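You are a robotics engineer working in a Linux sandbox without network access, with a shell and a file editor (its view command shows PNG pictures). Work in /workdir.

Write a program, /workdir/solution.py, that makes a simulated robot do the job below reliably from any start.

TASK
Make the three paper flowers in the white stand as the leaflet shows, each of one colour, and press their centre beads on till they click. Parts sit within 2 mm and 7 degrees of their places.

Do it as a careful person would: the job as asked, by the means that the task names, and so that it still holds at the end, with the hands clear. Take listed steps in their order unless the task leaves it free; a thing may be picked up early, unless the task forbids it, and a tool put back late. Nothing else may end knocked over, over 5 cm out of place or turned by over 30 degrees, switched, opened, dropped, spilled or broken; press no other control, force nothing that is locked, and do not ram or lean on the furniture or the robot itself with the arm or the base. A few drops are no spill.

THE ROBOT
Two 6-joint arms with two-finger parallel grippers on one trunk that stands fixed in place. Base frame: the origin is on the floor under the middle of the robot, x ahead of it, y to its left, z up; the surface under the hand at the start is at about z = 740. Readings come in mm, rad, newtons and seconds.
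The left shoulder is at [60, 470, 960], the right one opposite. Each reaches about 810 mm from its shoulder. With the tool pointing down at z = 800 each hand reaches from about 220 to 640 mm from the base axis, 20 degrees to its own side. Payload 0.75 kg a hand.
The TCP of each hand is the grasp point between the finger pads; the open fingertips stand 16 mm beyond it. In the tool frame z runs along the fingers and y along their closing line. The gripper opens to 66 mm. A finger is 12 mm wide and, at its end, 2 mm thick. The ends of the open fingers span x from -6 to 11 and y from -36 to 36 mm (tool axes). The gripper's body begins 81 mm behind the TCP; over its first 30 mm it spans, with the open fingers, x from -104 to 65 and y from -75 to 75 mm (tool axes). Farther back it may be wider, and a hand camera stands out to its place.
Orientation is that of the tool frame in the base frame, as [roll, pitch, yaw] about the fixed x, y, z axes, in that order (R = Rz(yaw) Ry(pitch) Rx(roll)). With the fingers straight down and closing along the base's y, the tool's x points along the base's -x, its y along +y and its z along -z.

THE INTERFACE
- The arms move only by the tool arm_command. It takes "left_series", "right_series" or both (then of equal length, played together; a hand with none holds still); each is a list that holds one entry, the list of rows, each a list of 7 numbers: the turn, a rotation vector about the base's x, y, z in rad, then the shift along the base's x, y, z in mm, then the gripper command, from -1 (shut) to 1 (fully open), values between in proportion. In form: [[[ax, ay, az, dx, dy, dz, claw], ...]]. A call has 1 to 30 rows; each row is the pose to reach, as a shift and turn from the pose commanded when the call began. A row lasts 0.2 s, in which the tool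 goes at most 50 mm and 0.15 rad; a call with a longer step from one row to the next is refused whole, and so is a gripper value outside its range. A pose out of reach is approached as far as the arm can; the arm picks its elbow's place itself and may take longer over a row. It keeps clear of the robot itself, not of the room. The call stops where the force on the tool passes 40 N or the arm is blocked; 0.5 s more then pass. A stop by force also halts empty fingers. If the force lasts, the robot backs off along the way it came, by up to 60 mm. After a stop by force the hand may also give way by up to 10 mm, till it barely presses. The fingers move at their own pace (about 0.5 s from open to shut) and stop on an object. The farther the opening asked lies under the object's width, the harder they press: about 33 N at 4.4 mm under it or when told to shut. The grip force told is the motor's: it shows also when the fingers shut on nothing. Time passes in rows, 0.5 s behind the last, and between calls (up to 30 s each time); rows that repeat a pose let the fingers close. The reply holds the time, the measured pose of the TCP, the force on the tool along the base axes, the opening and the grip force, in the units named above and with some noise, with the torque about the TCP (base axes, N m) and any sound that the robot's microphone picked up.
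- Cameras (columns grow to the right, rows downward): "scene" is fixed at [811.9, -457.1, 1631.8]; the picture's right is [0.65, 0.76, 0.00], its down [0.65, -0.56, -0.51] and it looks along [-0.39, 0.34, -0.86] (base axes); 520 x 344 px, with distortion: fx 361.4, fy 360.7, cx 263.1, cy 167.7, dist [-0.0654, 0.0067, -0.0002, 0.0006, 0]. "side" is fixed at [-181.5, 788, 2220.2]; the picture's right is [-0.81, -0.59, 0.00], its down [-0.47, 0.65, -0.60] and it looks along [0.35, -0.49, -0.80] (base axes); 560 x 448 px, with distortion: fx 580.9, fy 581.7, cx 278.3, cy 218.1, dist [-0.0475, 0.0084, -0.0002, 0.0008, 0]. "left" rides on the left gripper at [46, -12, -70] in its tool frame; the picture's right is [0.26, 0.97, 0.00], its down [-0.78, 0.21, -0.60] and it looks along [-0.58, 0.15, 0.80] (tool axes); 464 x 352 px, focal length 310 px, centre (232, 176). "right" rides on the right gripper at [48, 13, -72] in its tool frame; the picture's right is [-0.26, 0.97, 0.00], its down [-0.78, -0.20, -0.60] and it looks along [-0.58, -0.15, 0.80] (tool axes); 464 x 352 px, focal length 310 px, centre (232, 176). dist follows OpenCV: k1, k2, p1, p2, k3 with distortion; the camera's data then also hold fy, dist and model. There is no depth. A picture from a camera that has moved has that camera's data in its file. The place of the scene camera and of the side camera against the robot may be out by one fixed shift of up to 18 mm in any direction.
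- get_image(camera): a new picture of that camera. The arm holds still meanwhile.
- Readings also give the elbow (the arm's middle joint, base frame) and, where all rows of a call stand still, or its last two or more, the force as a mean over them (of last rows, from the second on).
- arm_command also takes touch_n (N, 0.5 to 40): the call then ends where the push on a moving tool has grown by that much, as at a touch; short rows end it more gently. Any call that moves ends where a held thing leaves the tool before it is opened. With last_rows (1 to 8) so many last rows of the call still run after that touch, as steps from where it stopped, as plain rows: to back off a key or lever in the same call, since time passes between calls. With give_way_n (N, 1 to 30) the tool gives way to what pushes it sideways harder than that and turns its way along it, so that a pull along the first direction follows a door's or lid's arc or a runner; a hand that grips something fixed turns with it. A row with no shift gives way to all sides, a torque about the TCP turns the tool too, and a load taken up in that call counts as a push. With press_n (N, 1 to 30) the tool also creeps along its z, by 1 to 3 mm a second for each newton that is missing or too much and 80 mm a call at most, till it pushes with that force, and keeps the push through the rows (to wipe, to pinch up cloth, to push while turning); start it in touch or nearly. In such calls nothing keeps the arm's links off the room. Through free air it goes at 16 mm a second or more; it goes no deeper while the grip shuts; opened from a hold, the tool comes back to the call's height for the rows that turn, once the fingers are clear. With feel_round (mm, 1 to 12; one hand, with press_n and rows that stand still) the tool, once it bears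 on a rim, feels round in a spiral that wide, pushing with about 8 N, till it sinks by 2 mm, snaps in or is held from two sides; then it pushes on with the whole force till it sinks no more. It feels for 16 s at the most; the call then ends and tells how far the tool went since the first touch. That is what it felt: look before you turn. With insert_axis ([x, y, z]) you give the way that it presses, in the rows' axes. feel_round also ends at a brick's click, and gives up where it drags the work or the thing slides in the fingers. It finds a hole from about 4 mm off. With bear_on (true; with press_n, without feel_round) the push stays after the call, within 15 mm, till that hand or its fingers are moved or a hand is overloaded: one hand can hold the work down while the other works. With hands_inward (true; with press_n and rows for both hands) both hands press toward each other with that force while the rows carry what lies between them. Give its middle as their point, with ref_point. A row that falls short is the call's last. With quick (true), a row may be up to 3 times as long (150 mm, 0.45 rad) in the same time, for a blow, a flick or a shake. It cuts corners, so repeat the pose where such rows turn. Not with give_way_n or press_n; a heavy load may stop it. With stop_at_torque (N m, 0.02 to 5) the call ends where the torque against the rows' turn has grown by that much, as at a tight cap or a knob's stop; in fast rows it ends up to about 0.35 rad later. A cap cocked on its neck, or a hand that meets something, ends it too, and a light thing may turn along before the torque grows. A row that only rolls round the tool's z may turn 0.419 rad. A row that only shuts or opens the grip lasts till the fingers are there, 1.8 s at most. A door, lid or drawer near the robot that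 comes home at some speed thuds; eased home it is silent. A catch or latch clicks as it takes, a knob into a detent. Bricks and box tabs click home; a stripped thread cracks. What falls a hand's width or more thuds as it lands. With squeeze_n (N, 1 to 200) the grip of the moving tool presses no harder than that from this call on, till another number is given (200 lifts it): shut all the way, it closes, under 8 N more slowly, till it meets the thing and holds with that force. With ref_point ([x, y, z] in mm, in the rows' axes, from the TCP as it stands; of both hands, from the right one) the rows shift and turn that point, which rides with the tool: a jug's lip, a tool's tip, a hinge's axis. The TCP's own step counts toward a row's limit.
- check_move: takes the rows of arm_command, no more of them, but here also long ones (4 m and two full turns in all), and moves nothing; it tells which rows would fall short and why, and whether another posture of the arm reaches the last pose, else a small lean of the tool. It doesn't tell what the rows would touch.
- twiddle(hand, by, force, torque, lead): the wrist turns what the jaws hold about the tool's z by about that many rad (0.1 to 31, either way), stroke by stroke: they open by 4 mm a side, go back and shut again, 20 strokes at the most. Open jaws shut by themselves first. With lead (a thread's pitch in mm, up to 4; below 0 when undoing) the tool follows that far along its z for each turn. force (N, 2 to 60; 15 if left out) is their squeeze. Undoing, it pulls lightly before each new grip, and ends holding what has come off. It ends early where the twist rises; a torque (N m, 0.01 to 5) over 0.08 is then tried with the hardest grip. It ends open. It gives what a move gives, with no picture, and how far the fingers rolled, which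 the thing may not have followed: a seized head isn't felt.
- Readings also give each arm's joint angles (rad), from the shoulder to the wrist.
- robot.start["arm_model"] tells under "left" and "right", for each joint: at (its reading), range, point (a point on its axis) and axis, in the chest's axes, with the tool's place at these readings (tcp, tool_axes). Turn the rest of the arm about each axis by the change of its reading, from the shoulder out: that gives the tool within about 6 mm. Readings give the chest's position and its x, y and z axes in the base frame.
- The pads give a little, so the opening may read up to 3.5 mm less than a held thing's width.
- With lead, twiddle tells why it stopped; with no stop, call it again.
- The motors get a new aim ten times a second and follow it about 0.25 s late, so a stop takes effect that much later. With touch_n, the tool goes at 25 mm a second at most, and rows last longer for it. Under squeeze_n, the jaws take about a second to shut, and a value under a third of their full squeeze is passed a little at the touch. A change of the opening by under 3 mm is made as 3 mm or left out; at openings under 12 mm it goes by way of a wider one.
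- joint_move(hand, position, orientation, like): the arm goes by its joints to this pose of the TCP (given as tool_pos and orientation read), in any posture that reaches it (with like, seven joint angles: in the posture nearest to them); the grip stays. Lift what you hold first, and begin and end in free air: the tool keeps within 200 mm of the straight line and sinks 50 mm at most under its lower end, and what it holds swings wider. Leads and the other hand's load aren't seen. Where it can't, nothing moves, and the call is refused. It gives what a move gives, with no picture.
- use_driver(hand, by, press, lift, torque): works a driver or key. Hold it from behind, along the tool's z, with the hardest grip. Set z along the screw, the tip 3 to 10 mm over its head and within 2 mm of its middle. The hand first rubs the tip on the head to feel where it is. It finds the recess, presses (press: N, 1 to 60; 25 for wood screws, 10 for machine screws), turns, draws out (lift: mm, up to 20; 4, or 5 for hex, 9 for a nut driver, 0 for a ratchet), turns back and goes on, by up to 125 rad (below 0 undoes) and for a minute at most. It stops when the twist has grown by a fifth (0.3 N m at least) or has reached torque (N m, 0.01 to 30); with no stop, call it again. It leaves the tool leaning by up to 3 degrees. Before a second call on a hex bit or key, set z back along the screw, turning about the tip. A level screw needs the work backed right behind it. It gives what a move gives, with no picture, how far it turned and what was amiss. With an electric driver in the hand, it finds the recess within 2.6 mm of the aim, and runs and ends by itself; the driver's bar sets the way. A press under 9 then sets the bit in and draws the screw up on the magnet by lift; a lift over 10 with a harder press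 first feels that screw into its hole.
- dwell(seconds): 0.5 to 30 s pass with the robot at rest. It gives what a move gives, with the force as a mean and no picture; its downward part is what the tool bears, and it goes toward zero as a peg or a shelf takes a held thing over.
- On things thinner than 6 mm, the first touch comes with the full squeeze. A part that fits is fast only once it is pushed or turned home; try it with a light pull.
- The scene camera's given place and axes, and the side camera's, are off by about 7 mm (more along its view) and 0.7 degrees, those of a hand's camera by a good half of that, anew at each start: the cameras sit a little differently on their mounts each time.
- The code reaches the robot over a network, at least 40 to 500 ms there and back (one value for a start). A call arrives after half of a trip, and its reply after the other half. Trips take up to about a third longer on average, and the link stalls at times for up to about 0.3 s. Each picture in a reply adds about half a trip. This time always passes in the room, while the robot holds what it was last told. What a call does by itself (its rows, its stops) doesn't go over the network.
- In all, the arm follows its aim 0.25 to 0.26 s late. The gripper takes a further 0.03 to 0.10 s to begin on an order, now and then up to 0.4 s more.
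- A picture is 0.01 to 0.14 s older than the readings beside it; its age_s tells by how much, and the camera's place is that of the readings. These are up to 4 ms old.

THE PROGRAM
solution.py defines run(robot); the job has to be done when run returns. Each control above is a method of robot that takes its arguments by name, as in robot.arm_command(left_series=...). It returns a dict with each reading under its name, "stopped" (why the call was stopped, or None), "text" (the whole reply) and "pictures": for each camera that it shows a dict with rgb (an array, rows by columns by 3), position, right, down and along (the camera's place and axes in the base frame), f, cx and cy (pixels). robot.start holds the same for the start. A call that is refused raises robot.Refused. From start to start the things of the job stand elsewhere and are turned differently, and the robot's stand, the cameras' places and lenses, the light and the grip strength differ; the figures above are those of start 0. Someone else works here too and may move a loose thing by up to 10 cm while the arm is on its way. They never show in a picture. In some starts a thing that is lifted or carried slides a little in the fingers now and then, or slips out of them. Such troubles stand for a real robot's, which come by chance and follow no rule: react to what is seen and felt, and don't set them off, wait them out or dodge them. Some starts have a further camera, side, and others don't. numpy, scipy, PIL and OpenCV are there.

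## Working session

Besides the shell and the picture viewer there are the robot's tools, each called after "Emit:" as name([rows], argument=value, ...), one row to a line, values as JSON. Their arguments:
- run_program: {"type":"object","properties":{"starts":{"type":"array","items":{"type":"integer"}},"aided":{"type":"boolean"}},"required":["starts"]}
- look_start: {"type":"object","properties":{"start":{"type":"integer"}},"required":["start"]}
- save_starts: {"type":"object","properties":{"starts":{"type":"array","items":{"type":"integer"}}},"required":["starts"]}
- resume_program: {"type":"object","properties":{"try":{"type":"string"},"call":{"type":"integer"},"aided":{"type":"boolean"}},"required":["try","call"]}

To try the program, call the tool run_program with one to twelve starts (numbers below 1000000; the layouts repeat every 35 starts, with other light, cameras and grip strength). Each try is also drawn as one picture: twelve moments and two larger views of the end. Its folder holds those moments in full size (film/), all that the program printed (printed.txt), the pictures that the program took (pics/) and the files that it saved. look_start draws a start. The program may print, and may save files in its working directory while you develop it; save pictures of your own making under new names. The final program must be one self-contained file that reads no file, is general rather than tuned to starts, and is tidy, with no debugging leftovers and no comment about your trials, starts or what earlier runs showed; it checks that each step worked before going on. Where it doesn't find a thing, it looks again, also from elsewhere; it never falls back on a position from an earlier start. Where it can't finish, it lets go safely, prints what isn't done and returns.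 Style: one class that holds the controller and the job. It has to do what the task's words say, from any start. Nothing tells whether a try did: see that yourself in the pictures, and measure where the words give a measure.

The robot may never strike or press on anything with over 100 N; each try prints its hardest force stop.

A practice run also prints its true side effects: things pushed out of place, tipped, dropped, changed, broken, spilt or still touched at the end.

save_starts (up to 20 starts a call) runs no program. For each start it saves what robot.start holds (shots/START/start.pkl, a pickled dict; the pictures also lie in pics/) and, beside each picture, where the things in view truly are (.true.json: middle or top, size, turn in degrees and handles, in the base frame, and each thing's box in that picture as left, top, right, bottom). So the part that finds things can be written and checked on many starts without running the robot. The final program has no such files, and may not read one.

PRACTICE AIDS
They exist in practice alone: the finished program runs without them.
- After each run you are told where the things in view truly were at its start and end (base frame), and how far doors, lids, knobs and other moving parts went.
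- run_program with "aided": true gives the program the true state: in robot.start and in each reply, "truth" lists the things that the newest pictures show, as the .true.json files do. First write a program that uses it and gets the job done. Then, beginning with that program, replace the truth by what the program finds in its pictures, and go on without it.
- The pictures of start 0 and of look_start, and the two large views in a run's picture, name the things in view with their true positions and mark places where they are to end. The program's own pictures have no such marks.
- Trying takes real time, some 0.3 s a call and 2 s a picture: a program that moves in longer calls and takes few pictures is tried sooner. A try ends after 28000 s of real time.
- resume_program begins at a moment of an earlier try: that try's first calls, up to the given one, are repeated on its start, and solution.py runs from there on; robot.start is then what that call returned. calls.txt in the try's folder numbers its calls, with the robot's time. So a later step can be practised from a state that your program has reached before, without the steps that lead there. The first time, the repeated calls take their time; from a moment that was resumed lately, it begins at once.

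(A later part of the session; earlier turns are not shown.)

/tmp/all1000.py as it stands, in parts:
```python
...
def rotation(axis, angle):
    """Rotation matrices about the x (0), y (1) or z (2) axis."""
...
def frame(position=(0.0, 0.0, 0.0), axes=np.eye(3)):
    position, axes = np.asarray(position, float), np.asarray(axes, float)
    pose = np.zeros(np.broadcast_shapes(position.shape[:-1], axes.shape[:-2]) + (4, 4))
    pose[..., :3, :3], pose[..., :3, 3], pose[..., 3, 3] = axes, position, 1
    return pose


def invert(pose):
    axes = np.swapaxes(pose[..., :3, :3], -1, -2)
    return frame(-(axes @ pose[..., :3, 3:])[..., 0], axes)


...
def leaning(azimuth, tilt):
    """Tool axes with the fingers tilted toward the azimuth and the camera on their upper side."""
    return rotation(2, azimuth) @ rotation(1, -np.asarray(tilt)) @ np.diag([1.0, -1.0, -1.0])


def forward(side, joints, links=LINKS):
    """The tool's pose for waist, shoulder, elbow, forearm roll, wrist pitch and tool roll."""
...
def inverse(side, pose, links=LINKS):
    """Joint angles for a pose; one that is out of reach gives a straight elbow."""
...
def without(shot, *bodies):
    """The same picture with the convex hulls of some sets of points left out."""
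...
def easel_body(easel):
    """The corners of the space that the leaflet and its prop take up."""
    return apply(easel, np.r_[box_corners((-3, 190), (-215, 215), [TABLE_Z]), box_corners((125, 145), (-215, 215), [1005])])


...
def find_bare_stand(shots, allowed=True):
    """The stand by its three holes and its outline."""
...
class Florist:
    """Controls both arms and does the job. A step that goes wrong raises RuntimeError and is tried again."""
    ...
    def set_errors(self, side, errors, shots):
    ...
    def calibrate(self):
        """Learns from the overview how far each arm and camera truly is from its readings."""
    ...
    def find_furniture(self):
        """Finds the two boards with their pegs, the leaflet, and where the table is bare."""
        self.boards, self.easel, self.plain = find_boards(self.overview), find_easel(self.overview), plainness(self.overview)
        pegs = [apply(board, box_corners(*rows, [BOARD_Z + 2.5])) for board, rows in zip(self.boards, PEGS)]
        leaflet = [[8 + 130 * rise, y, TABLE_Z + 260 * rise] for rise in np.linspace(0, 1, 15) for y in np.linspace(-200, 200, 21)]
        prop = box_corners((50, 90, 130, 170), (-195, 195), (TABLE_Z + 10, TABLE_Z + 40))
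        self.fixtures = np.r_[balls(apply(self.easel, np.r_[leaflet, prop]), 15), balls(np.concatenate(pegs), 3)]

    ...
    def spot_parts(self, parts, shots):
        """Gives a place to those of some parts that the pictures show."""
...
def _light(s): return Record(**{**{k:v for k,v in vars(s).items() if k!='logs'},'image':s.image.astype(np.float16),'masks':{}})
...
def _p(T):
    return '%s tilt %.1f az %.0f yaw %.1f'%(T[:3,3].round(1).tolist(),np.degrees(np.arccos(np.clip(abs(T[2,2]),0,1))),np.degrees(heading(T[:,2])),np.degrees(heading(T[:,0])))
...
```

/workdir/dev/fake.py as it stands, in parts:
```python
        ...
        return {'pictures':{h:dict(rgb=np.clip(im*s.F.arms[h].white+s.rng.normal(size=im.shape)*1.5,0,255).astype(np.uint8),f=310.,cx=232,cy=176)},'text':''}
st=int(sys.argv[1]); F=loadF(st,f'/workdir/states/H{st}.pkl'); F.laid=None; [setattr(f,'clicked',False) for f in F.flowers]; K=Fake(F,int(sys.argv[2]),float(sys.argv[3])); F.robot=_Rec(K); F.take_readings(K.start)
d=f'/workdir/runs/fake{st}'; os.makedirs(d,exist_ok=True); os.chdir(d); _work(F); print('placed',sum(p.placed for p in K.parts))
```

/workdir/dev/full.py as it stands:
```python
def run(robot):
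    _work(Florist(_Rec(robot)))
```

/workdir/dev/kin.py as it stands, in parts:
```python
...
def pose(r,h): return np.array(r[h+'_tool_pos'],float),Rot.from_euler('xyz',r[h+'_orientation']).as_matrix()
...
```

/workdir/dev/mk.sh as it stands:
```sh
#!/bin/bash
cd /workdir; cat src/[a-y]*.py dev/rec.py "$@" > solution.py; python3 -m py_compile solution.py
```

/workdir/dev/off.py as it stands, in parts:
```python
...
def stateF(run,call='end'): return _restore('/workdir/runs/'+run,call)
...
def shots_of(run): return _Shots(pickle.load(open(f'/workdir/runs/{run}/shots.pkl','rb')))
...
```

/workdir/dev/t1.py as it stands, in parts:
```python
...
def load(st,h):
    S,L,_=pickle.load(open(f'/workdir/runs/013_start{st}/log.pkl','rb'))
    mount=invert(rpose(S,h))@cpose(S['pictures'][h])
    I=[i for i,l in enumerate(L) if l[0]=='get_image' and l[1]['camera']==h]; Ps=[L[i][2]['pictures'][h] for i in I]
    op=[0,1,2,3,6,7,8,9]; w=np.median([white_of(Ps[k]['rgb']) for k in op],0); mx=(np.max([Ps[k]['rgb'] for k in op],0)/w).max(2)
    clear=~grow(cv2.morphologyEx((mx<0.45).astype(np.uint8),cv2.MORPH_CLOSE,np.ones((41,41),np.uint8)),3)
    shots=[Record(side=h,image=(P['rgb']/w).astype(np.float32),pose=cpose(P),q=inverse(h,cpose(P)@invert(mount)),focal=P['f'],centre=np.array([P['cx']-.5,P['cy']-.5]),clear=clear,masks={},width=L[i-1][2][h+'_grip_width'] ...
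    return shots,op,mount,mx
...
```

```bash
cd /workdir; for s in 13 17 18 24 27 28 30 31 32 33 34 25; do echo -n "$s: "; grep -E "^(A stand|ready|Trouble|Traceback)" runs/028_start$s/trace.txt | tr '\n' ' ' | cut -c1-200; echo; done
cat > dev/mkstate.py <<'E'
"""mkstate.py run... : the state after the survey -> states/S<start>.pkl"""
exec(open('/workdir/dev/off.py').read())
import io,contextlib
for run in sys.argv[1:]:
    st=int(run.split('start')[1]); d='/workdir/runs/'+run
    try: M=pickle.load(open(d+'/marks.pkl','rb')); F=stateF(run,min(k for k in M if k!='end'))
    except Exception:
        F=Florist(Record(start=pickle.load(open(f'/workdir/shots/{st}/start.pkl','rb')))); F.robot=None
        O=pickle.load(open(d+'/base.pkl','rb'))[0]; S=shots_of(run) if os.path.exists(d+'/shots.pkl') else None
        for s in O: s.image=s.image.astype(np.float32)
        F.overview=O; F.rounds=1
        with contextlib.redirect_stdout(io.StringIO()):
            for h,a in F.arms.items():
                own=[s for s in O if s.side==h]; a.white=np.full(3,220.); a.mount=invert(own[0].tool)@own[0].pose; a.shot=own[-1]
                F.set_errors(h,np.zeros(19),own); a.joints=own[-1].joints; a.aim=forward(h,a.joints); a.synced=True
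            F.arms['left'].joints=inverse('left',frame([290,450,1080],leaning(np.pi,0))); F.arms['left'].aim=forward('left',F.arms['left'].joints); F.arms['left'].parked=True
            ok=F.calibrate(); F.find_furniture()
            F.stand.pose=find_bare_stand([without(shot, easel_body(F.easel)) for shot in O]); F.stand.sure=True
            if F.stand.pose[1,0]<0: F.stand.pose=F.stand.pose@frame(axes=rotation(2,np.pi))
            F.spot_parts(F.parts,O)
    F.reply=None; F.overview=[_light(s) for s in F.overview]
    for a in F.arms.values(): a.shot=_light(a.shot)
    for f in F.flowers: f.clicked=False
    pickle.dump(F.__dict__,open(f'/workdir/states/S{st%35}.pkl','wb')); print(run,_p(F.stand.pose),[(p.kind,p.colour) for p in F.parts if p.pose is None],flush=True)
E
sed -i "s#F=loadF(st,f'/workdir/states/H{st}.pkl');#F=loadF(st,f'/workdir/states/S{st}.pkl'); [setattr(x,'image',x.image.astype(np.float32)) for x in F.overview+[a.shot for a in F.arms.values()]];#" dev/fake.py
python3 dev/mkstate.py 026_start{0,2,3,4,5,6,7,9,10,11,12,26} 028_start13; timeout 300 python3 dev/fake.py 13 1 0
```

```text
13: ready True Traceback (most recent call last): 

17: ready True Traceback (most recent call last): 

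18: ready True Traceback (most recent call last): 

24: ready True Traceback (most recent call last): 

27: ready True Traceback (most recent call last): 

28: ready True Traceback (most recent call last): 

30: ready True Traceback (most recent call last): 

31: ready True Traceback (most recent call last): 

32: ready True Traceback (most recent call last): 

33: ready True Traceback (most recent call last): 

34: ready True Traceback (most recent call last): 

25: ready True Traceback (most recent call last): 

026_start0 [450.0, -34.0, 787.0] tilt 0.0 az 0 yaw 93.0 []
026_start2 [380.0, -74.0, 787.0] tilt 0.0 az 0 yaw 171.0 []
026_start3 [484.0, 6.0, 787.0] tilt 0.0 az 0 yaw 164.4 []
026_start4 [472.0, 40.0, 787.0] tilt 0.0 az 0 yaw 155.4 []
026_start5 [484.0, -34.0, 787.0] tilt 0.0 az 0 yaw 174.6 []
026_start6 [432.0, 20.0, 787.0] tilt 0.0 az 0 yaw 91.2 []
026_start7 [420.0, -24.0, 787.0] tilt 0.0 az 0 yaw 22.2 []
026_start9 [430.0, -22.0, 787.0] tilt 0.0 az 0 yaw 175.8 []
026_start10 [484.0, 58.0, 787.0] tilt 0.0 az 0 yaw 64.8 []
026_start11 [406.0, 2.0, 787.0] tilt 0.0 az 0 yaw 7.8 []
026_start12 [436.0, -82.0, 787.0] tilt 0.0 az 0 yaw 42.0 []
026_start26 [430.0, 102.0, 787.0] tilt 0.0 az 0 yaw 3.0 []
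028_start13 [478.0, -72.0, 787.0] tilt 0.0 az 0 yaw 90.0 []
Trouble: no grasp is found for a yellow middle cup.
Trouble: no grasp is found for a yellow middle cup.
Trouble: no grasp is found for a yellow middle cup.
calls 501 pics 133 clock 815.1000000000216 real s 255 cpu 256
Not done: the middle cup of the yellow flower.
placed 13
```

```bash
cd /workdir; dev/mk.sh dev/full.py; cat > dev/fakes.sh <<'E'
#!/bin/bash
cd /workdir
for s in "$@"; do echo "$s: $(timeout 900 nice -n 15 python3 dev/fake.py $s 1 0 2>&1 | grep -v -E "isn't on the pin" | uniq | tr '\n' ' ' | cut -c1-330)"; done
E
chmod +x dev/fakes.sh; (nice -n 15 python3 dev/mkstate.py 028_start{17,18,24,27,28,30,31,32,33,34,25} > /tmp/mk.txt 2>&1; dev/fakes.sh 2 3 4 5 6 7 9 10 11 12 26 17 18 24 25 27 28 30 31 32 33 34 > /tmp/fakes.txt 2>&1) > /dev/null 2>&1 &
```

```text
(no output)
```

Emit:
run_program(starts=[0,1,8,14,15,16,19,20,21,22,23,29])

```text
start 0: the program ran to its end; ended at 1557 s after 816 calls; force stops 0; side effects: none; picture: runs/029_start0/film.png
truly, at the start (base frame, mm): white flower stand middle [457.0, -30.0, 763.0], turned -87.0 degrees; moss card middle [382.0, -300.0, 757.0], turned -90.0 degrees; flower stem middle [585.0, -385.0, 811.0], turned -90.0 degrees; leaf collar middle [693.0, -280.0, 744.0], turned -164.0 degrees; large petal cup middle [471.0, 254.0, 754.0], turned 89.0 degrees; middle petal cup middle [413.0, 342.0, 754.0], turned -77.0 degrees; small petal cup middle [631.0, 329.0, 754.0], turned 91.0 degrees; flower stem middle [515.0, -385.0, 811.0], turned -90.0 degrees; leaf collar middle [515.0, -300.0, 752.0], turned -90.0 degrees; large petal cup middle [610.0, 73.0, 746.0], turned 174.0 degrees; middle petal cup middle [458.0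, 143.0, 754.0], turned -44.0 degrees; small petal cup middle [408.0, 260.0, 754.0], turned -49.0 degrees; flower stem middle [445.0, -385.0, 811.0], turned -90.0 degrees; leaf collar middle [502.0, -227.0, 752.0], turned 176.0 degrees; large petal cup middle [377.0, 130.0, 751.0], turned 54.0 degrees; middle petal cup middle [584.0, 249.0, 754.0], turned -55.0 degrees
truly, at the end (base frame, mm): white flower stand middle [454.0, -29.0, 763.0], turned -88.0 degrees; moss card middle [453.0, -28.0, 785.0], turned 92.0 degrees; flower stem middle [454.0, -29.0, 829.0], turned -28.0 degrees; leaf collar middle [454.0, -29.0, 870.0], turned -118.0 degrees; large petal cup middle [451.0, 40.0, 861.0], turned 151.0 degrees; middle petal cup middle [452.0, 40.0, 864.0], turned 61.0 degrees; small petal cup middle [451.0, 40.0, 867.0], turned 32.0 degrees; flower stem middle [400.0, -75.0, 781.0], turned -140.0 degrees; leaf collar middle [451.0, 40.0, 852.0], turned 61.0 degrees; large petal cup middle [453.0, -30.0, 879.0], turned 152.0 degrees; middle petal cup middle [454.0, -29.0, 882.0], turned 62.0 degrees; small petal cup middle [454.0, -30.0, 885.0], turned 152.0 degrees; flower stem middle [452.0, 41.0, 811.0], turned -1.0 degrees; leaf collar middle [361.0, -44.0, 764.0], turned -110.0 degrees; large petal cup middle [348.0, -36.0, 764.0], turned -171.0 degrees; middle petal cup middle [328.0, -35.0, 749.0], turned -7.0 degrees
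Trouble: the stand isn't where it was.
Trouble: the stand isn't seen.
Trouble: the stand isn't where it was.
The three flowers are made.
calls 816 pics 206 clock 1557.2 real s 3889 cpu 107

start 1: the program did not end by itself; ended at 1249 s after 627 calls; force stops 0; side effects: none; picture: runs/029_start1/film.png
truly, at the start (base frame, mm): white flower stand middle [431.0, 81.0, 763.0], turned -89.0 degrees; moss card middle [332.0, -200.0, 757.0], turned -90.0 degrees; flower stem middle [535.0, -285.0, 811.0], turned -90.0 degrees; leaf collar middle [533.0, -50.0, 744.0], turned -22.0 degrees; large petal cup middle [440.0, 350.0, 754.0], turned -90.0 degrees; middle petal cup middle [351.0, 467.0, 754.0], turned -50.0 degrees; small petal cup middle [729.0, 389.0, 746.0], turned -27.0 degrees; flower stem middle [465.0, -285.0, 811.0], turned -90.0 degrees; leaf collar middle [475.0, -137.0, 752.0], turned -176.0 degrees; large petal cup middle [528.0, 432.0, 754.0], turned -79.0 degrees; middle petal cup middle [475.0, 263.0, 754.0], turned 31.0 degrees; small petal cup middle [352.0, 350.0, 754.0], turned -45.0 degrees; flower stem middle [395.0, -285.0, 811.0], turned -90.0 degrees; leaf collar middle [294.0, -11.0, 744.0], turned 136.0 degrees; large petal cup middle [311.0, 220.0, 753.0], turned 37.0 degrees; middle petal cup middle [528.0, 350.0, 754.0], turned -51.0 degrees
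truly, at the end (base frame, mm): white flower stand middle [431.0, 81.0, 763.0], turned -89.0 degrees; moss card middle [432.0, 81.0, 785.0], turned 91.0 degrees; flower stem middle [431.0, 81.0, 829.0], turned -13.0 degrees; leaf collar middle [432.0, 11.0, 852.0], turned 1.0 degrees; large petal cup middle [431.0, 151.0, 861.0], turned 151.0 degrees; middle petal cup middle [431.0, 152.0, 864.0], turned 0.0 degrees; small petal cup middle [431.0, 151.0, 867.0], turned -29.0 degrees; flower stem middle [432.0, 11.0, 811.0], turned -32.0 degrees; leaf collar middle [431.0, 80.0, 870.0], turned -119.0 degrees; large petal cup middle [431.0, 81.0, 879.0], turned -89.0 degrees; middle petal cup middle [431.0, 81.0, 882.0], turned -119.0 degrees; small petal cup middle [432.0, 81.0, 885.0], turned 30.0 degrees; flower stem middle [430.0, 152.0, 811.0], turned 16.0 degrees; leaf collar middle [431.0, 152.0, 852.0], turned -180.0 degrees; large petal cup middle [432.0, 11.0, 861.0], turned 91.0 degrees; middle petal cup middle [432.0, 12.0, 864.0], turned 167.0 degrees

start 8: the program ran to its end; ended at 1700 s after 946 calls; force stops 0; side effects: none; picture: runs/029_start8/film.png
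truly, at the start (base frame, mm): white flower stand middle [497.0, -19.0, 763.0], turned 70.0 degrees; moss card middle [382.0, -300.0, 757.0], turned -90.0 degrees; flower stem middle [585.0, -385.0, 811.0], turned -90.0 degrees; leaf collar middle [637.0, -299.0, 749.0], turned -20.0 degrees; large petal cup middle [387.0, 171.0, 755.0], turned -103.0 degrees; middle petal cup middle [380.0, 358.0, 754.0], turned -90.0 degrees; small petal cup middle [635.0, 164.0, 751.0], turned -92.0 degrees; flower stem middle [515.0, -385.0, 811.0], turned -90.0 degrees; leaf collar middle [516.0, -257.0, 752.0], turned -105.0 degrees; large petal cup middle [738.0, 305.0, 746.0], turned 156.0 degrees; middle petal cup middle [505.0, 141.0, 754.0], turned -39.0 degrees; small petal cup middle [402.0, 250.0, 754.0], turned -45.0 degrees; flower stem middle [445.0, -385.0, 811.0], turned -90.0 degrees; leaf collar middle [374.0, -135.0, 744.0], turned 25.0 degrees; large petal cup middle [340.0, 66.0, 746.0], turned -151.0 degrees; middle petal cup middle [578.0, 250.0, 754.0], turned -51.0 degrees
truly, at the end (base frame, mm): white flower stand middle [497.0, -20.0, 763.0], turned 70.0 degrees; moss card middle [497.0, -20.0, 785.0], turned 70.0 degrees; flower stem middle [493.0, -22.0, 829.0], turned -6.0 degrees; leaf collar middle [367.0, -467.0, 744.0], turned -88.0 degrees; large petal cup middle [521.0, 46.0, 861.0], turned -111.0 degrees; middle petal cup middle [521.0, 47.0, 864.0], turned -20.0 degrees; small petal cup middle [651.0, 163.0, 746.0], turned -91.0 degrees; flower stem middle [472.0, -86.0, 811.0], turned -36.0 degrees; leaf collar middle [473.0, -85.0, 852.0], turned -141.0 degrees; large petal cup middle [738.0, 305.0, 746.0], turned 156.0 degrees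; middle petal cup middle [546.0, 125.0, 762.0], turned -28.0 degrees; small petal cup middle [424.0, 203.0, 756.0], turned -34.0 degrees; flower stem middle [521.0, 46.0, 811.0], turned -6.0 degrees; leaf collar middle [521.0, 46.0, 852.0], turned 99.0 degrees; large petal cup middle [472.0, -86.0, 861.0], turned -170.0 degrees; middle petal cup middle [473.0, -86.0, 864.0], turned -139.0 degrees
Trouble: a pink small cup isn't seen.
Trouble: a pink small cup isn't seen.
Trouble: a pink small cup isn't seen.
Traceback (most recent call last):
calls 946 pics 316 clock 1699.5 real s 3564 cpu 134

start 14: the program ran to its end; ended at 1659 s after 805 calls; force stops 0; side effects: fl bead1 is still touched; picture: runs/029_start14/film.png
truly, at the start (base frame, mm): white flower stand middle [466.0, 80.0, 763.0], turned -24.0 degrees; moss card middle [332.0, -200.0, 757.0], turned -90.0 degrees; flower stem middle [535.0, -285.0, 811.0], turned -90.0 degrees; leaf collar middle [698.0, -226.0, 744.0], turned 96.0 degrees; large petal cup middle [441.0, 371.0, 755.0], turned -95.0 degrees; middle petal cup middle [308.0, 427.0, 754.0], turned -17.0 degrees; small petal cup middle [525.0, 243.0, 754.0], turned 27.0 degrees; flower stem middle [465.0, -285.0, 811.0], turned -90.0 degrees; leaf collar middle [459.0, -40.0, 744.0], turned 170.0 degrees; large petal cup middle [528.0, 432.0, 754.0], turned -79.0 degrees; middle petal cup middle [391.0, 276.0, 754.0], turned 38.0 degrees; small petal cup middle [352.0, 350.0, 754.0], turned -45.0 degrees; flower stem middle [395.0, -285.0, 811.0], turned -90.0 degrees; leaf collar middle [483.0, -166.0, 752.0], turned -31.0 degrees; large petal cup middle [311.0, 254.0, 754.0], turned 153.0 degrees; middle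 petal cup middle [528.0, 350.0, 754.0], turned -51.0 degrees
truly, at the end (base frame, mm): white flower stand middle [466.0, 80.0, 763.0], turned -24.0 degrees; moss card middle [466.0, 80.0, 785.0], turned -24.0 degrees; flower stem middle [466.0, 80.0, 829.0], turned 81.0 degrees; leaf collar middle [467.0, 81.0, 870.0], turned 126.0 degrees; large petal cup middle [402.0, 108.0, 861.0], turned 156.0 degrees; middle petal cup middle [403.0, 108.0, 864.0], turned 5.0 degrees; small petal cup middle [403.0, 109.0, 867.0], turned 35.0 degrees; flower stem middle [530.0, 51.0, 811.0], turned 6.0 degrees; leaf collar middle [531.0, 52.0, 852.0], turned -175.0 degrees; large petal cup middle [467.0, 80.0, 879.0], turned -84.0 degrees; middle petal cup middle [467.0, 80.0, 882.0], turned 126.0 degrees; small petal cup middle [466.0, 80.0, 885.0], turned 36.0 degrees; flower stem middle [402.0, 109.0, 811.0], turned 6.0 degrees; leaf collar middle [403.0, 109.0, 852.0], turned -114.0 degrees; large petal cup middle [530.0, 51.0, 861.0], turned -86.0 degrees; middle petal cup middle [530.0, 51.0, 864.0], turned -176.0 degrees
Trouble: the stand isn't seen.
Trouble: the stand isn't seen.
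Trouble: the stand isn't seen.
Traceback (most recent call last):
calls 805 pics 201 clock 1658.4 real s 3762 cpu 118

start 15: the program ran to its end; ended at 1622 s after 911 calls; force stops 0; side effects: none; picture: runs/029_start15/film.png
truly, at the start (base frame, mm): white flower stand middle [492.0, -54.0, 763.0], turned -157.0 degrees; moss card middle [382.0, -300.0, 757.0], turned -90.0 degrees; flower stem middle [585.0, -385.0, 811.0], turned -90.0 degrees; leaf collar middle [676.0, -337.0, 744.0], turned 23.0 degrees; large petal cup middle [495.0, 251.0, 754.0], turned -88.0 degrees; middle petal cup middle [422.0, 357.0, 754.0], turned -39.0 degrees; small petal cup middle [648.0, 189.0, 748.0], turned -91.0 degrees; flower stem middle [515.0, -385.0, 811.0], turned -90.0 degrees; leaf collar middle [515.0, -300.0, 752.0], turned -90.0 degrees; large petal cup middle [580.0, 335.0, 754.0], turned -77.0 degrees; middle petal cup middle [536.0, 185.0, 754.0], turned -73.0 degrees; small petal cup middle [407.0, 249.0, 754.0], turned -43.0 degrees; flower stem middle [445.0, -385.0, 811.0], turned -90.0 degrees; leaf collar middle [445.0, -300.0, 752.0], turned -90.0 degrees; large petal cup middle [341.0, 113.0, 748.0], turned 169.0 degrees; middle petal cup middle [582.0, 253.0, 754.0], turned -49.0 degrees
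truly, at the end (base frame, mm): white flower stand middle [492.0, -53.0, 763.0], turned -157.0 degrees; moss card middle [492.0, -53.0, 785.0], turned 24.0 degrees; flower stem middle [492.0, -53.0, 829.0], turned -66.0 degrees; leaf collar middle [492.0, -54.0, 870.0], turned 114.0 degrees; large petal cup middle [556.0, -25.0, 861.0], turned 147.0 degrees; middle petal cup middle [556.0, -26.0, 864.0], turned -2.0 degrees; small petal cup middle [556.0, -26.0, 867.0], turned -158.0 degrees; flower stem middle [428.0, -81.0, 811.0], turned -53.0 degrees; leaf collar middle [428.0, -82.0, 852.0], turned -126.0 degrees; large petal cup middle [492.0, -53.0, 879.0], turned 143.0 degrees; middle petal cup middle [493.0, -53.0, 882.0], turned -7.0 degrees; small petal cup middle [491.0, -54.0, 885.0], turned 23.0 degrees; flower stem middle [556.0, -26.0, 811.0], turned -11.0 degrees; leaf collar middle [555.0, -25.0, 852.0], turned 117.0 degrees; large petal cup middle [428.0, -82.0, 861.0], turned -39.0 degrees; middle petal cup middle [428.0, -82.0, 864.0], turned -9.0 degrees
Trouble: the stand isn't seen.
Trouble: the stand isn't where it was.
Trouble: the stand isn't seen.
calls 911 pics 235 clock 1622.0 real s 3916 cpu 162
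Not done: the bead of the yellow flower.

start 16: the program ran to its end; ended at 1653 s after 951 calls; force stops 0; side effects: none; picture: runs/029_start16/film.png
truly, at the start (base frame, mm): white flower stand middle [414.0, 78.0, 763.0], turned 81.0 degrees; moss card middle [382.0, -200.0, 757.0], turned -90.0 degrees; flower stem middle [585.0, -285.0, 811.0], turned -90.0 degrees; leaf collar middle [705.0, -223.0, 744.0], turned 82.0 degrees; large petal cup middle [490.0, 350.0, 754.0], turned -90.0 degrees; middle petal cup middle [432.0, 460.0, 754.0], turned 78.0 degrees; small petal cup middle [649.0, 231.0, 746.0], turned 167.0 degrees; flower stem middle [515.0, -285.0, 811.0], turned -90.0 degrees; leaf collar middle [515.0, -200.0, 752.0], turned -90.0 degrees; large petal cup middle [578.0, 432.0, 754.0], turned -79.0 degrees; middle petal cup middle [490.0, 268.0, 754.0], turned -62.0 degrees; small petal cup middle [402.0, 350.0, 754.0], turned -45.0 degrees; flower stem middle [445.0, -285.0, 811.0], turned -90.0 degrees; leaf collar middle [445.0, -200.0, 752.0], turned -90.0 degrees; large petal cup middle [393.0, 243.0, 754.0], turned -9.0 degrees; middle petal cup middle [578.0, 350.0, 754.0], turned -51.0 degrees
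truly, at the end (base frame, mm): white flower stand middle [414.0, 78.0, 763.0], turned 81.0 degrees; moss card middle [414.0, 78.0, 785.0], turned 81.0 degrees; flower stem middle [415.0, 78.0, 829.0], turned -174.0 degrees; leaf collar middle [403.0, 9.0, 852.0], turned 111.0 degrees; large petal cup middle [426.0, 147.0, 861.0], turned -159.0 degrees; middle petal cup middle [426.0, 147.0, 864.0], turned 110.0 degrees; small petal cup middle [426.0, 147.0, 867.0], turned -159.0 degrees; flower stem middle [403.0, 8.0, 811.0], turned -38.0 degrees; leaf collar middle [425.0, 148.0, 852.0], turned -129.0 degrees; large petal cup middle [577.0, 432.0, 754.0], turned -79.0 degrees; middle petal cup middle [489.0, 268.0, 754.0], turned -62.0 degrees; small petal cup middle [401.0, 350.0, 754.0], turned -45.0 degrees; flower stem middle [426.0, 147.0, 811.0], turned 36.0 degrees; leaf collar middle [373.0, -27.0, 763.0], turned -179.0 degrees; large petal cup middle [403.0, 9.0, 861.0], turned 21.0 degrees; middle petal cup middle [403.0, 8.0, 864.0], turned -69.0 degrees
Trouble: a green collar isn't seen.
Trouble: a green collar isn't seen.
Trouble: a green collar isn't seen.
Traceback (most recent call last):
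calls 951 pics 331 clock 1652.3 real s 3464 cpu 140

start 19: the program ran to its end; ended at 1519 s after 845 calls; force stops 0; side effects: none; picture: runs/029_start19/film.png
truly, at the start (base frame, mm): white flower stand middle [365.0, -50.0, 763.0], turned 169.0 degrees; moss card middle [332.0, -350.0, 757.0], turned -90.0 degrees; flower stem middle [535.0, -435.0, 811.0], turned -90.0 degrees; leaf collar middle [576.0, -312.0, 752.0], turned -99.0 degrees; large petal cup middle [440.0, 200.0, 754.0], turned -90.0 degrees; middle petal cup middle [312.0, 314.0, 754.0], turned -87.0 degrees; small petal cup middle [566.0, 91.0, 754.0], turned -61.0 degrees; flower stem middle [465.0, -435.0, 811.0], turned -90.0 degrees; leaf collar middle [323.0, -205.0, 745.0], turned 65.0 degrees; large petal cup middle [528.0, 282.0, 754.0], turned -79.0 degrees; middle petal cup middle [440.0, 118.0, 754.0], turned -62.0 degrees; small petal cup middle [352.0, 200.0, 754.0], turned -45.0 degrees; flower stem middle [395.0, -435.0, 811.0], turned -90.0 degrees; leaf collar middle [395.0, -350.0, 752.0], turned -90.0 degrees; large petal cup middle [310.0, 92.0, 754.0], turned 176.0 degrees; middle petal cup middle [528.0, 200.0, 754.0], turned -51.0 degrees
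truly, at the end (base frame, mm): white flower stand middle [365.0, -50.0, 763.0], turned 170.0 degrees; moss card middle [366.0, -50.0, 785.0], turned -11.0 degrees; leaf collar middle [434.0, -62.0, 852.0], turned -42.0 degrees; large petal cup middle [296.0, -37.0, 861.0], turned -131.0 degrees; middle petal cup middle [296.0, -37.0, 864.0], turned 140.0 degrees; small petal cup middle [460.0, 504.0, 746.0], turned -150.0 degrees; flower stem middle [363.0, -50.0, 829.0], turned -87.0 degrees; leaf collar middle [362.0, -50.0, 870.0], turned 75.0 degrees; large petal cup middle [361.0, -50.0, 879.0], turned 165.0 degrees; middle petal cup middle [362.0, -50.0, 883.0], turned -105.0 degrees; small petal cup middle [362.0, -50.0, 885.0], turned 119.0 degrees; flower stem middle [296.0, -37.0, 811.0], turned 154.0 degrees; leaf collar middle [296.0, -36.0, 852.0], turned -101.0 degrees; large petal cup middle [434.0, -62.0, 861.0], turned -74.0 degrees; middle petal cup middle [433.0, -63.0, 864.0], turned -159.0 degrees; small petal cup middle [433.0, -63.0, 867.0], turned 111.0 degrees
Trouble: the small cup isn't on the pin.
Trouble: the small cup isn't on the pin.
Trouble: the small cup isn't on the pin.
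calls 845 pics 211 clock 1519.3 real s 3649 cpu 177
Not done: the small cup of the pink flower.

start 20: the program did not end by itself; ended at 913 s after 439 calls; force stops 0; side effects: none; picture: runs/029_start20/film.png
truly, at the start (base frame, mm): white flower stand middle [455.0, -89.0, 763.0], turned -90.0 degrees; moss card middle [317.0, -356.0, 757.0], turned -89.0 degrees; flower stem middle [522.0, -436.0, 811.0], turned -89.0 degrees; leaf collar middle [589.0, -374.0, 744.0], turned -65.0 degrees; large petal cup middle [440.0, 200.0, 754.0], turned -90.0 degrees; middle petal cup middle [383.0, 316.0, 754.0], turned -171.0 degrees; small petal cup middle [530.0, 96.0, 754.0], turned 43.0 degrees; flower stem middle [452.0, -438.0, 811.0], turned -89.0 degrees; leaf collar middle [556.0, -157.0, 744.0], turned 0.0 degrees; large petal cup middle [639.0, 196.0, 746.0], turned -29.0 degrees; middle petal cup middle [326.0, 15.0, 746.0], turned -7.0 degrees; small petal cup middle [352.0, 200.0, 754.0], turned -45.0 degrees; flower stem middle [382.0, -440.0, 811.0], turned -89.0 degrees; leaf collar middle [426.0, -350.0, 752.0], turned 106.0 degrees; large petal cup middle [427.0, 80.0, 754.0], turned -156.0 degrees; middle petal cup middle [528.0, 200.0, 754.0], turned -51.0 degrees
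truly, at the end (base frame, mm): white flower stand middle [455.0, -89.0, 763.0], turned -90.0 degrees; moss card middle [455.0, -89.0, 785.0], turned 90.0 degrees; flower stem middle [455.0, -89.0, 829.0], turned 161.0 degrees; leaf collar middle [454.0, -160.0, 852.0], turned 0.0 degrees; large petal cup middle [455.0, -19.0, 861.0], turned 150.0 degrees; middle petal cup middle [455.0, -20.0, 864.0], turned -60.0 degrees; small petal cup middle [530.0, 96.0, 754.0], turned 43.0 degrees; flower stem middle [455.0, -20.0, 811.0], turned -63.0 degrees; leaf collar middle [456.0, -89.0, 870.0], turned -59.0 degrees; large petal cup middle [454.0, -89.0, 879.0], turned -30.0 degrees; middle petal cup middle [326.0, 15.0, 746.0], turned -7.0 degrees; small petal cup middle [351.0, 200.0, 754.0], turned -45.0 degrees; flower stem middle [454.0, -159.0, 811.0], turned -85.0 degrees; leaf collar middle [454.0, -19.0, 852.0], turned 59.0 degrees; large petal cup middle [455.0, -159.0, 861.0], turned -91.0 degrees; middle petal cup middle [528.0, 200.0, 754.0], turned -51.0 degrees

start 21: the program did not end by itself; ended at 1319 s after 751 calls; force stops 0; side effects: none; picture: runs/029_start21/film.png
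truly, at the start (base frame, mm): white flower stand middle [399.0, 41.0, 763.0], turned -91.0 degrees; moss card middle [332.0, -250.0, 757.0], turned -90.0 degrees; flower stem middle [535.0, -335.0, 811.0], turned -90.0 degrees; leaf collar middle [589.0, -268.0, 745.0], turned 38.0 degrees; large petal cup middle [437.0, 223.0, 755.0], turned 23.0 degrees; middle petal cup middle [355.0, 408.0, 754.0], turned -73.0 degrees; small petal cup middle [569.0, 134.0, 746.0], turned 113.0 degrees; flower stem middle [465.0, -335.0, 811.0], turned -90.0 degrees; leaf collar middle [462.0, -218.0, 752.0], turned 179.0 degrees; large petal cup middle [571.0, 246.0, 754.0], turned 127.0 degrees; middle petal cup middle [293.0, 309.0, 750.0], turned 172.0 degrees; small petal cup middle [355.0, 326.0, 754.0], turned -45.0 degrees; flower stem middle [395.0, -335.0, 811.0], turned -90.0 degrees; leaf collar middle [395.0, -250.0, 752.0], turned -90.0 degrees; large petal cup middle [299.0, 144.0, 746.0], turned -100.0 degrees; middle petal cup middle [531.0, 326.0, 754.0], turned -51.0 degrees
truly, at the end (base frame, mm): white flower stand middle [399.0, 41.0, 763.0], turned -91.0 degrees; moss card middle [399.0, 40.0, 785.0], turned 89.0 degrees; flower stem middle [399.0, 41.0, 829.0], turned -16.0 degrees; leaf collar middle [398.0, 41.0, 870.0], turned 58.0 degrees; large petal cup middle [400.0, 111.0, 861.0], turned 27.0 degrees; middle petal cup middle [400.0, 111.0, 864.0], turned 117.0 degrees; small petal cup middle [401.0, 111.0, 867.0], turned 28.0 degrees; flower stem middle [398.0, -29.0, 811.0], turned -33.0 degrees; leaf collar middle [397.0, -29.0, 852.0], turned -62.0 degrees; large petal cup middle [399.0, 41.0, 879.0], turned 87.0 degrees; middle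 petal cup middle [399.0, 42.0, 882.0], turned 59.0 degrees; small petal cup middle [399.0, 42.0, 885.0], turned 28.0 degrees; flower stem middle [400.0, 111.0, 811.0], turned -2.0 degrees; leaf collar middle [400.0, 111.0, 852.0], turned 178.0 degrees; large petal cup middle [397.0, -29.0, 861.0], turned -152.0 degrees; middle petal cup middle [397.0, -28.0, 864.0], turned -62.0 degrees

start 22: the program ran to its end; ended at 1670 s after 936 calls; force stops 0; side effects: none; picture: runs/029_start22/film.png
truly, at the start (base frame, mm): white flower stand middle [500.0, -12.0, 763.0], turned -148.0 degrees; moss card middle [332.0, -300.0, 757.0], turned -90.0 degrees; flower stem middle [535.0, -385.0, 811.0], turned -90.0 degrees; leaf collar middle [535.0, -300.0, 752.0], turned -90.0 degrees; large petal cup middle [440.0, 250.0, 754.0], turned -90.0 degrees; middle petal cup middle [291.0, 347.0, 750.0], turned 70.0 degrees; small petal cup middle [572.0, 144.0, 754.0], turned 169.0 degrees; flower stem middle [465.0, -385.0, 811.0], turned -90.0 degrees; leaf collar middle [314.0, -154.0, 745.0], turned -151.0 degrees; large petal cup middle [704.0, 284.0, 746.0], turned 135.0 degrees; middle petal cup middle [440.0, 168.0, 754.0], turned -62.0 degrees; small petal cup middle [352.0, 250.0, 754.0], turned -45.0 degrees; flower stem middle [395.0, -385.0, 811.0], turned -90.0 degrees; leaf collar middle [395.0, -300.0, 752.0], turned -90.0 degrees; large petal cup middle [295.0, 85.0, 746.0], turned -7.0 degrees; middle petal cup middle [528.0, 250.0, 754.0], turned -51.0 degrees
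truly, at the end (base frame, mm): white flower stand middle [500.0, -12.0, 763.0], turned -148.0 degrees; moss card middle [498.0, -12.0, 785.0], turned 32.0 degrees; flower stem middle [501.0, -14.0, 829.0], turned 80.0 degrees; leaf collar middle [502.0, -16.0, 870.0], turned 2.0 degrees; large petal cup middle [559.0, 25.0, 861.0], turned 150.0 degrees; middle petal cup middle [274.0, 190.0, 746.0], turned -117.0 degrees; small petal cup middle [27.0, 178.0, 52.0], turned -80.0 degrees; flower stem middle [440.0, -49.0, 811.0], turned -28.0 degrees; leaf collar middle [559.0, 25.0, 852.0], turned -61.0 degrees; large petal cup middle [503.0, -16.0, 880.0], turned 92.0 degrees; middle petal cup middle [504.0, -17.0, 884.0], turned 90.0 degrees; small petal cup middle [517.0, -22.0, 891.0], turned 107.0 degrees; flower stem middle [559.0, 25.0, 811.0], turned 15.0 degrees; leaf collar middle [440.0, -49.0, 852.0], turned -177.0 degrees; large petal cup middle [440.0, -49.0, 861.0], turned -28.0 degrees; middle petal cup middle [440.0, -49.0, 864.0], turned -118.0 degrees
Trouble: the small cup isn't where it was.
Trouble: the small cup isn't where it was.
Trouble: a purple small cup isn't seen.
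Traceback (most recent call last):
calls 936 pics 273 clock 1670.3 real s 4226 cpu 131

start 23: the program ran to its end; ended at 1659 s after 881 calls; force stops 1, the hardest at 42 N; side effects: fl small2 is still touched; picture: runs/029_start23/film.png
truly, at the start (base frame, mm): white flower stand middle [480.0, 40.0, 763.0], turned 5.0 degrees; moss card middle [332.0, -250.0, 757.0], turned -90.0 degrees; flower stem middle [535.0, -335.0, 811.0], turned -90.0 degrees; leaf collar middle [571.0, -232.0, 752.0], turned -137.0 degrees; large petal cup middle [310.0, 106.0, 746.0], turned -80.0 degrees; middle petal cup middle [383.0, 409.0, 754.0], turned -100.0 degrees; small petal cup middle [660.0, 292.0, 746.0], turned -62.0 degrees; flower stem middle [465.0, -335.0, 811.0], turned -90.0 degrees; leaf collar middle [441.0, -164.0, 752.0], turned 9.0 degrees; large petal cup middle [528.0, 382.0, 754.0], turned -79.0 degrees; middle petal cup middle [440.0, 218.0, 754.0], turned -62.0 degrees; small petal cup middle [352.0, 300.0, 754.0], turned -45.0 degrees; flower stem middle [395.0, -335.0, 811.0], turned -90.0 degrees; leaf collar middle [395.0, -250.0, 752.0], turned -90.0 degrees; large petal cup middle [330.0, 206.0, 754.0], turned 78.0 degrees; middle petal cup middle [528.0, 300.0, 754.0], turned -51.0 degrees
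truly, at the end (base frame, mm): white flower stand middle [481.0, 40.0, 763.0], turned 5.0 degrees; moss card middle [481.0, 40.0, 785.0], turned 4.0 degrees; flower stem middle [480.0, 40.0, 829.0], turned 80.0 degrees; leaf collar middle [607.0, -369.0, 762.0], turned 64.0 degrees; large petal cup middle [550.0, 46.0, 861.0], turned -62.0 degrees; middle petal cup middle [550.0, 47.0, 864.0], turned -31.0 degrees; small petal cup middle [550.0, 46.0, 867.0], turned -120.0 degrees; flower stem middle [580.0, -337.0, 758.0], turned -135.0 degrees; leaf collar middle [481.0, 41.0, 870.0], turned -24.0 degrees; large petal cup middle [481.0, 40.0, 879.0], turned -56.0 degrees; middle petal cup middle [481.0, 41.0, 882.0], turned 35.0 degrees; small petal cup middle [480.0, 40.0, 885.0], turned 65.0 degrees; flower stem middle [550.0, 46.0, 811.0], turned -11.0 degrees; leaf collar middle [550.0, 45.0, 852.0], turned -96.0 degrees; large petal cup middle [613.0, -376.0, 764.0], turned -26.0 degrees; middle petal cup middle [620.0, -382.0, 763.0], turned 57.0 degrees
Trouble: the right arm stopped (stopped in row 18 (right hand): the force on the tool passed its limit at 42 N
Trouble: no grasp is found for a brown bead.
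Trouble: no grasp is found for a brown bead.
Traceback (most recent call last):
calls 881 pics 215 clock 1658.6 real s 4060 cpu 168

start 29: the program ran to its end; ended at 1666 s after 945 calls; force stops 0; side effects: none; picture: runs/029_start29/film.png
truly, at the start (base frame, mm): white flower stand middle [462.0, -20.0, 763.0], turned -98.0 degrees; moss card middle [382.0, -300.0, 757.0], turned -90.0 degrees; flower stem middle [585.0, -385.0, 811.0], turned -90.0 degrees; leaf collar middle [669.0, -310.0, 744.0], turned 173.0 degrees; large petal cup middle [350.0, 70.0, 746.0], turned -172.0 degrees; middle petal cup middle [402.0, 332.0, 754.0], turned -73.0 degrees; small petal cup middle [564.0, 84.0, 746.0], turned 129.0 degrees; flower stem middle [515.0, -385.0, 811.0], turned -90.0 degrees; leaf collar middle [515.0, -300.0, 752.0], turned -90.0 degrees; large petal cup middle [578.0, 332.0, 754.0], turned -79.0 degrees; middle petal cup middle [442.0, 134.0, 754.0], turned -170.0 degrees; small petal cup middle [402.0, 250.0, 754.0], turned -45.0 degrees; flower stem middle [445.0, -385.0, 811.0], turned -90.0 degrees; leaf collar middle [445.0, -300.0, 752.0], turned -90.0 degrees; large petal cup middle [342.0, 147.0, 751.0], turned -4.0 degrees; middle petal cup middle [578.0, 250.0, 754.0], turned -51.0 degrees
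truly, at the end (base frame, mm): white flower stand middle [463.0, -21.0, 763.0], turned -98.0 degrees; moss card middle [463.0, -20.0, 785.0], turned 83.0 degrees; flower stem middle [463.0, -21.0, 829.0], turned 173.0 degrees; leaf collar middle [462.0, -20.0, 870.0], turned -128.0 degrees; large petal cup middle [473.0, 49.0, 861.0], turned 143.0 degrees; middle petal cup middle [472.0, 49.0, 864.0], turned -7.0 degrees; small petal cup middle [473.0, 49.0, 867.0], turned 143.0 degrees; flower stem middle [453.0, -90.0, 811.0], turned -40.0 degrees; leaf collar middle [454.0, -90.0, 852.0], turned -129.0 degrees; large petal cup middle [463.0, -20.0, 879.0], turned -157.0 degrees; middle petal cup middle [463.0, -20.0, 882.0], turned -128.0 degrees; small petal cup middle [463.0, -21.0, 885.0], turned 143.0 degrees; flower stem middle [472.0, 48.0, 811.0], turned 8.0 degrees; leaf collar middle [472.0, 48.0, 852.0], turned 173.0 degrees; large petal cup middle [453.0, -91.0, 861.0], turned 82.0 degrees; middle petal cup middle [453.0, -91.0, 864.0], turned -8.0 degrees
Trouble: the stand isn't where it was.
Trouble: the stand isn't where it was.
Trouble: the stand isn't where it was.
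Traceback (most recent call last):
calls 945 pics 227 clock 1665.8 real s 3834 cpu 143
```

```bash
cd /workdir; free -m; cat /tmp/mk.txt | cut -c1-150; cat /tmp/fakes.txt | cut -c1-260; ls runs/029_start1 runs/029_start20; tail -3 runs/029_start{1,20,21}/trace.txt runs/029_start1/printed.txt| cut -c1-200; dmesg 2>/dev/null | tail -5; cat /sys/fs/cgroup/memory.max /sys/fs/cgroup/memory.events 2>/dev/null
```

```text
               total        used        free      shared  buff/cache   available
Mem:            3984         334        2942          13         943        3650
Swap:              0           0           0
028_start17 [472.0, 80.0, 787.0] tilt 0.0 az 0 yaw 52.2 []
028_start18 [496.0, 82.0, 787.0] tilt 0.0 az 0 yaw 46.8 []
028_start24 [502.0, 8.0, 787.0] tilt 0.0 az 0 yaw 24.6 []
028_start27 [466.0, -58.0, 787.0] tilt 0.0 az 0 yaw 34.2 []
028_start28 [452.0, 62.0, 787.0] tilt 0.0 az 0 yaw 31.2 []
028_start30 [442.0, 2.0, 787.0] tilt 0.0 az 0 yaw 27.0 []
028_start31 [416.0, 0.0, 787.0] tilt 0.0 az 0 yaw 20.4 []
028_start32 [476.0, -30.0, 787.0] tilt 0.0 az 0 yaw 7.8 []
028_start33 [464.0, 110.0, 787.0] tilt 0.0 az 0 yaw 141.6 []
028_start34 [476.0, 100.0, 787.0] tilt 0.0 az 0 yaw 9.6 []
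028_start25 [322.0, -66.0, 787.0] tilt 0.0 az 0 yaw 172.8 []
2: The three flowers are made. calls 545 pics 145 clock 840.3000000000236 real s 40 cpu 39 placed 15 
3: The three flowers are made. calls 572 pics 149 clock 888.3000000000254 real s 40 cpu 39 placed 15 
4: Trouble: no grasp is found for a green card. calls 55 pics 18 clock 103.20000000000051 real s 39 cpu 39 Not done: the card. placed 0 
5: The three flowers are made. calls 560 pics 148 clock 885.6000000000258 real s 40 cpu 40 placed 16 
6: The three flowers are made. calls 598 pics 158 clock 952.2000000000392 real s 68 cpu 66 placed 16 
7: The three flowers are made. calls 610 pics 160 clock 945.4000000000322 real s 53 cpu 51 placed 16 
9: Trouble: no grasp is found for a green collar. calls 425 pics 118 clock 665.4000000000043 real s 59 cpu 57 Not done: the collar of the yellow flower. placed 11 
10: The three flowers are made. calls 599 pics 158 clock 929.8000000000317 real s 63 cpu 63 placed 15 
11: The three flowers are made. calls 583 pics 156 clock 906.4000000000317 real s 62 cpu 59 placed 16 
12: The three flowers are made. calls 550 pics 149 clock 828.5000000000209 real s 50 cpu 50 placed 15 
26: The three flowers are made. calls 611 pics 160 clock 975.4000000000376 real s 74 cpu 72 placed 16 
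17: The three flowers are made. calls 633 pics 161 clock 995.3000000000378 real s 67 cpu 65 placed 16 
18: The three flowers are made. calls 646 pics 169 clock 993.5000000000394 real s 62 cpu 61 placed 16 
24: Trouble: no grasp is found for a green collar. calls 477 pics 134 clock 747.6000000000147 real s 78 cpu 76 Not done: the collar of the pink flower. placed 10 
25: The three flowers are made. calls 517 pics 144 clock 741.8000000000133 real s 43 cpu 43 placed 15 
27: The three flowers are made. calls 535 pics 144 clock 797.8000000000155 real s 39 cpu 40 placed 16 
28: The three flowers are made. calls 623 pics 158 clock 983.8000000000394 real s 69 cpu 68 placed 15 
30: Trouble: no grasp is found for a green collar. calls 419 pics 116 clock 653.6000000000047 real s 68 cpu 66 Not done: the collar of the yellow flower. placed 11 
31: The three flowers are made. calls 576 pics 153 clock 893.1000000000278 real s 51 cpu 51 placed 16 
32: The three flowers are made. calls 532 pics 145 clock 812.1000000000187 real s 43 cpu 43 placed 16 
33: 
34: 
runs/029_start1:
calls.txt
film
film.png
pics
printed.txt
solution.py
trace.txt

runs/029_start20:
calls.txt
film
film.png
pics
printed.txt
solution.py
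trace.txttail: option used in invalid context -- 3
```

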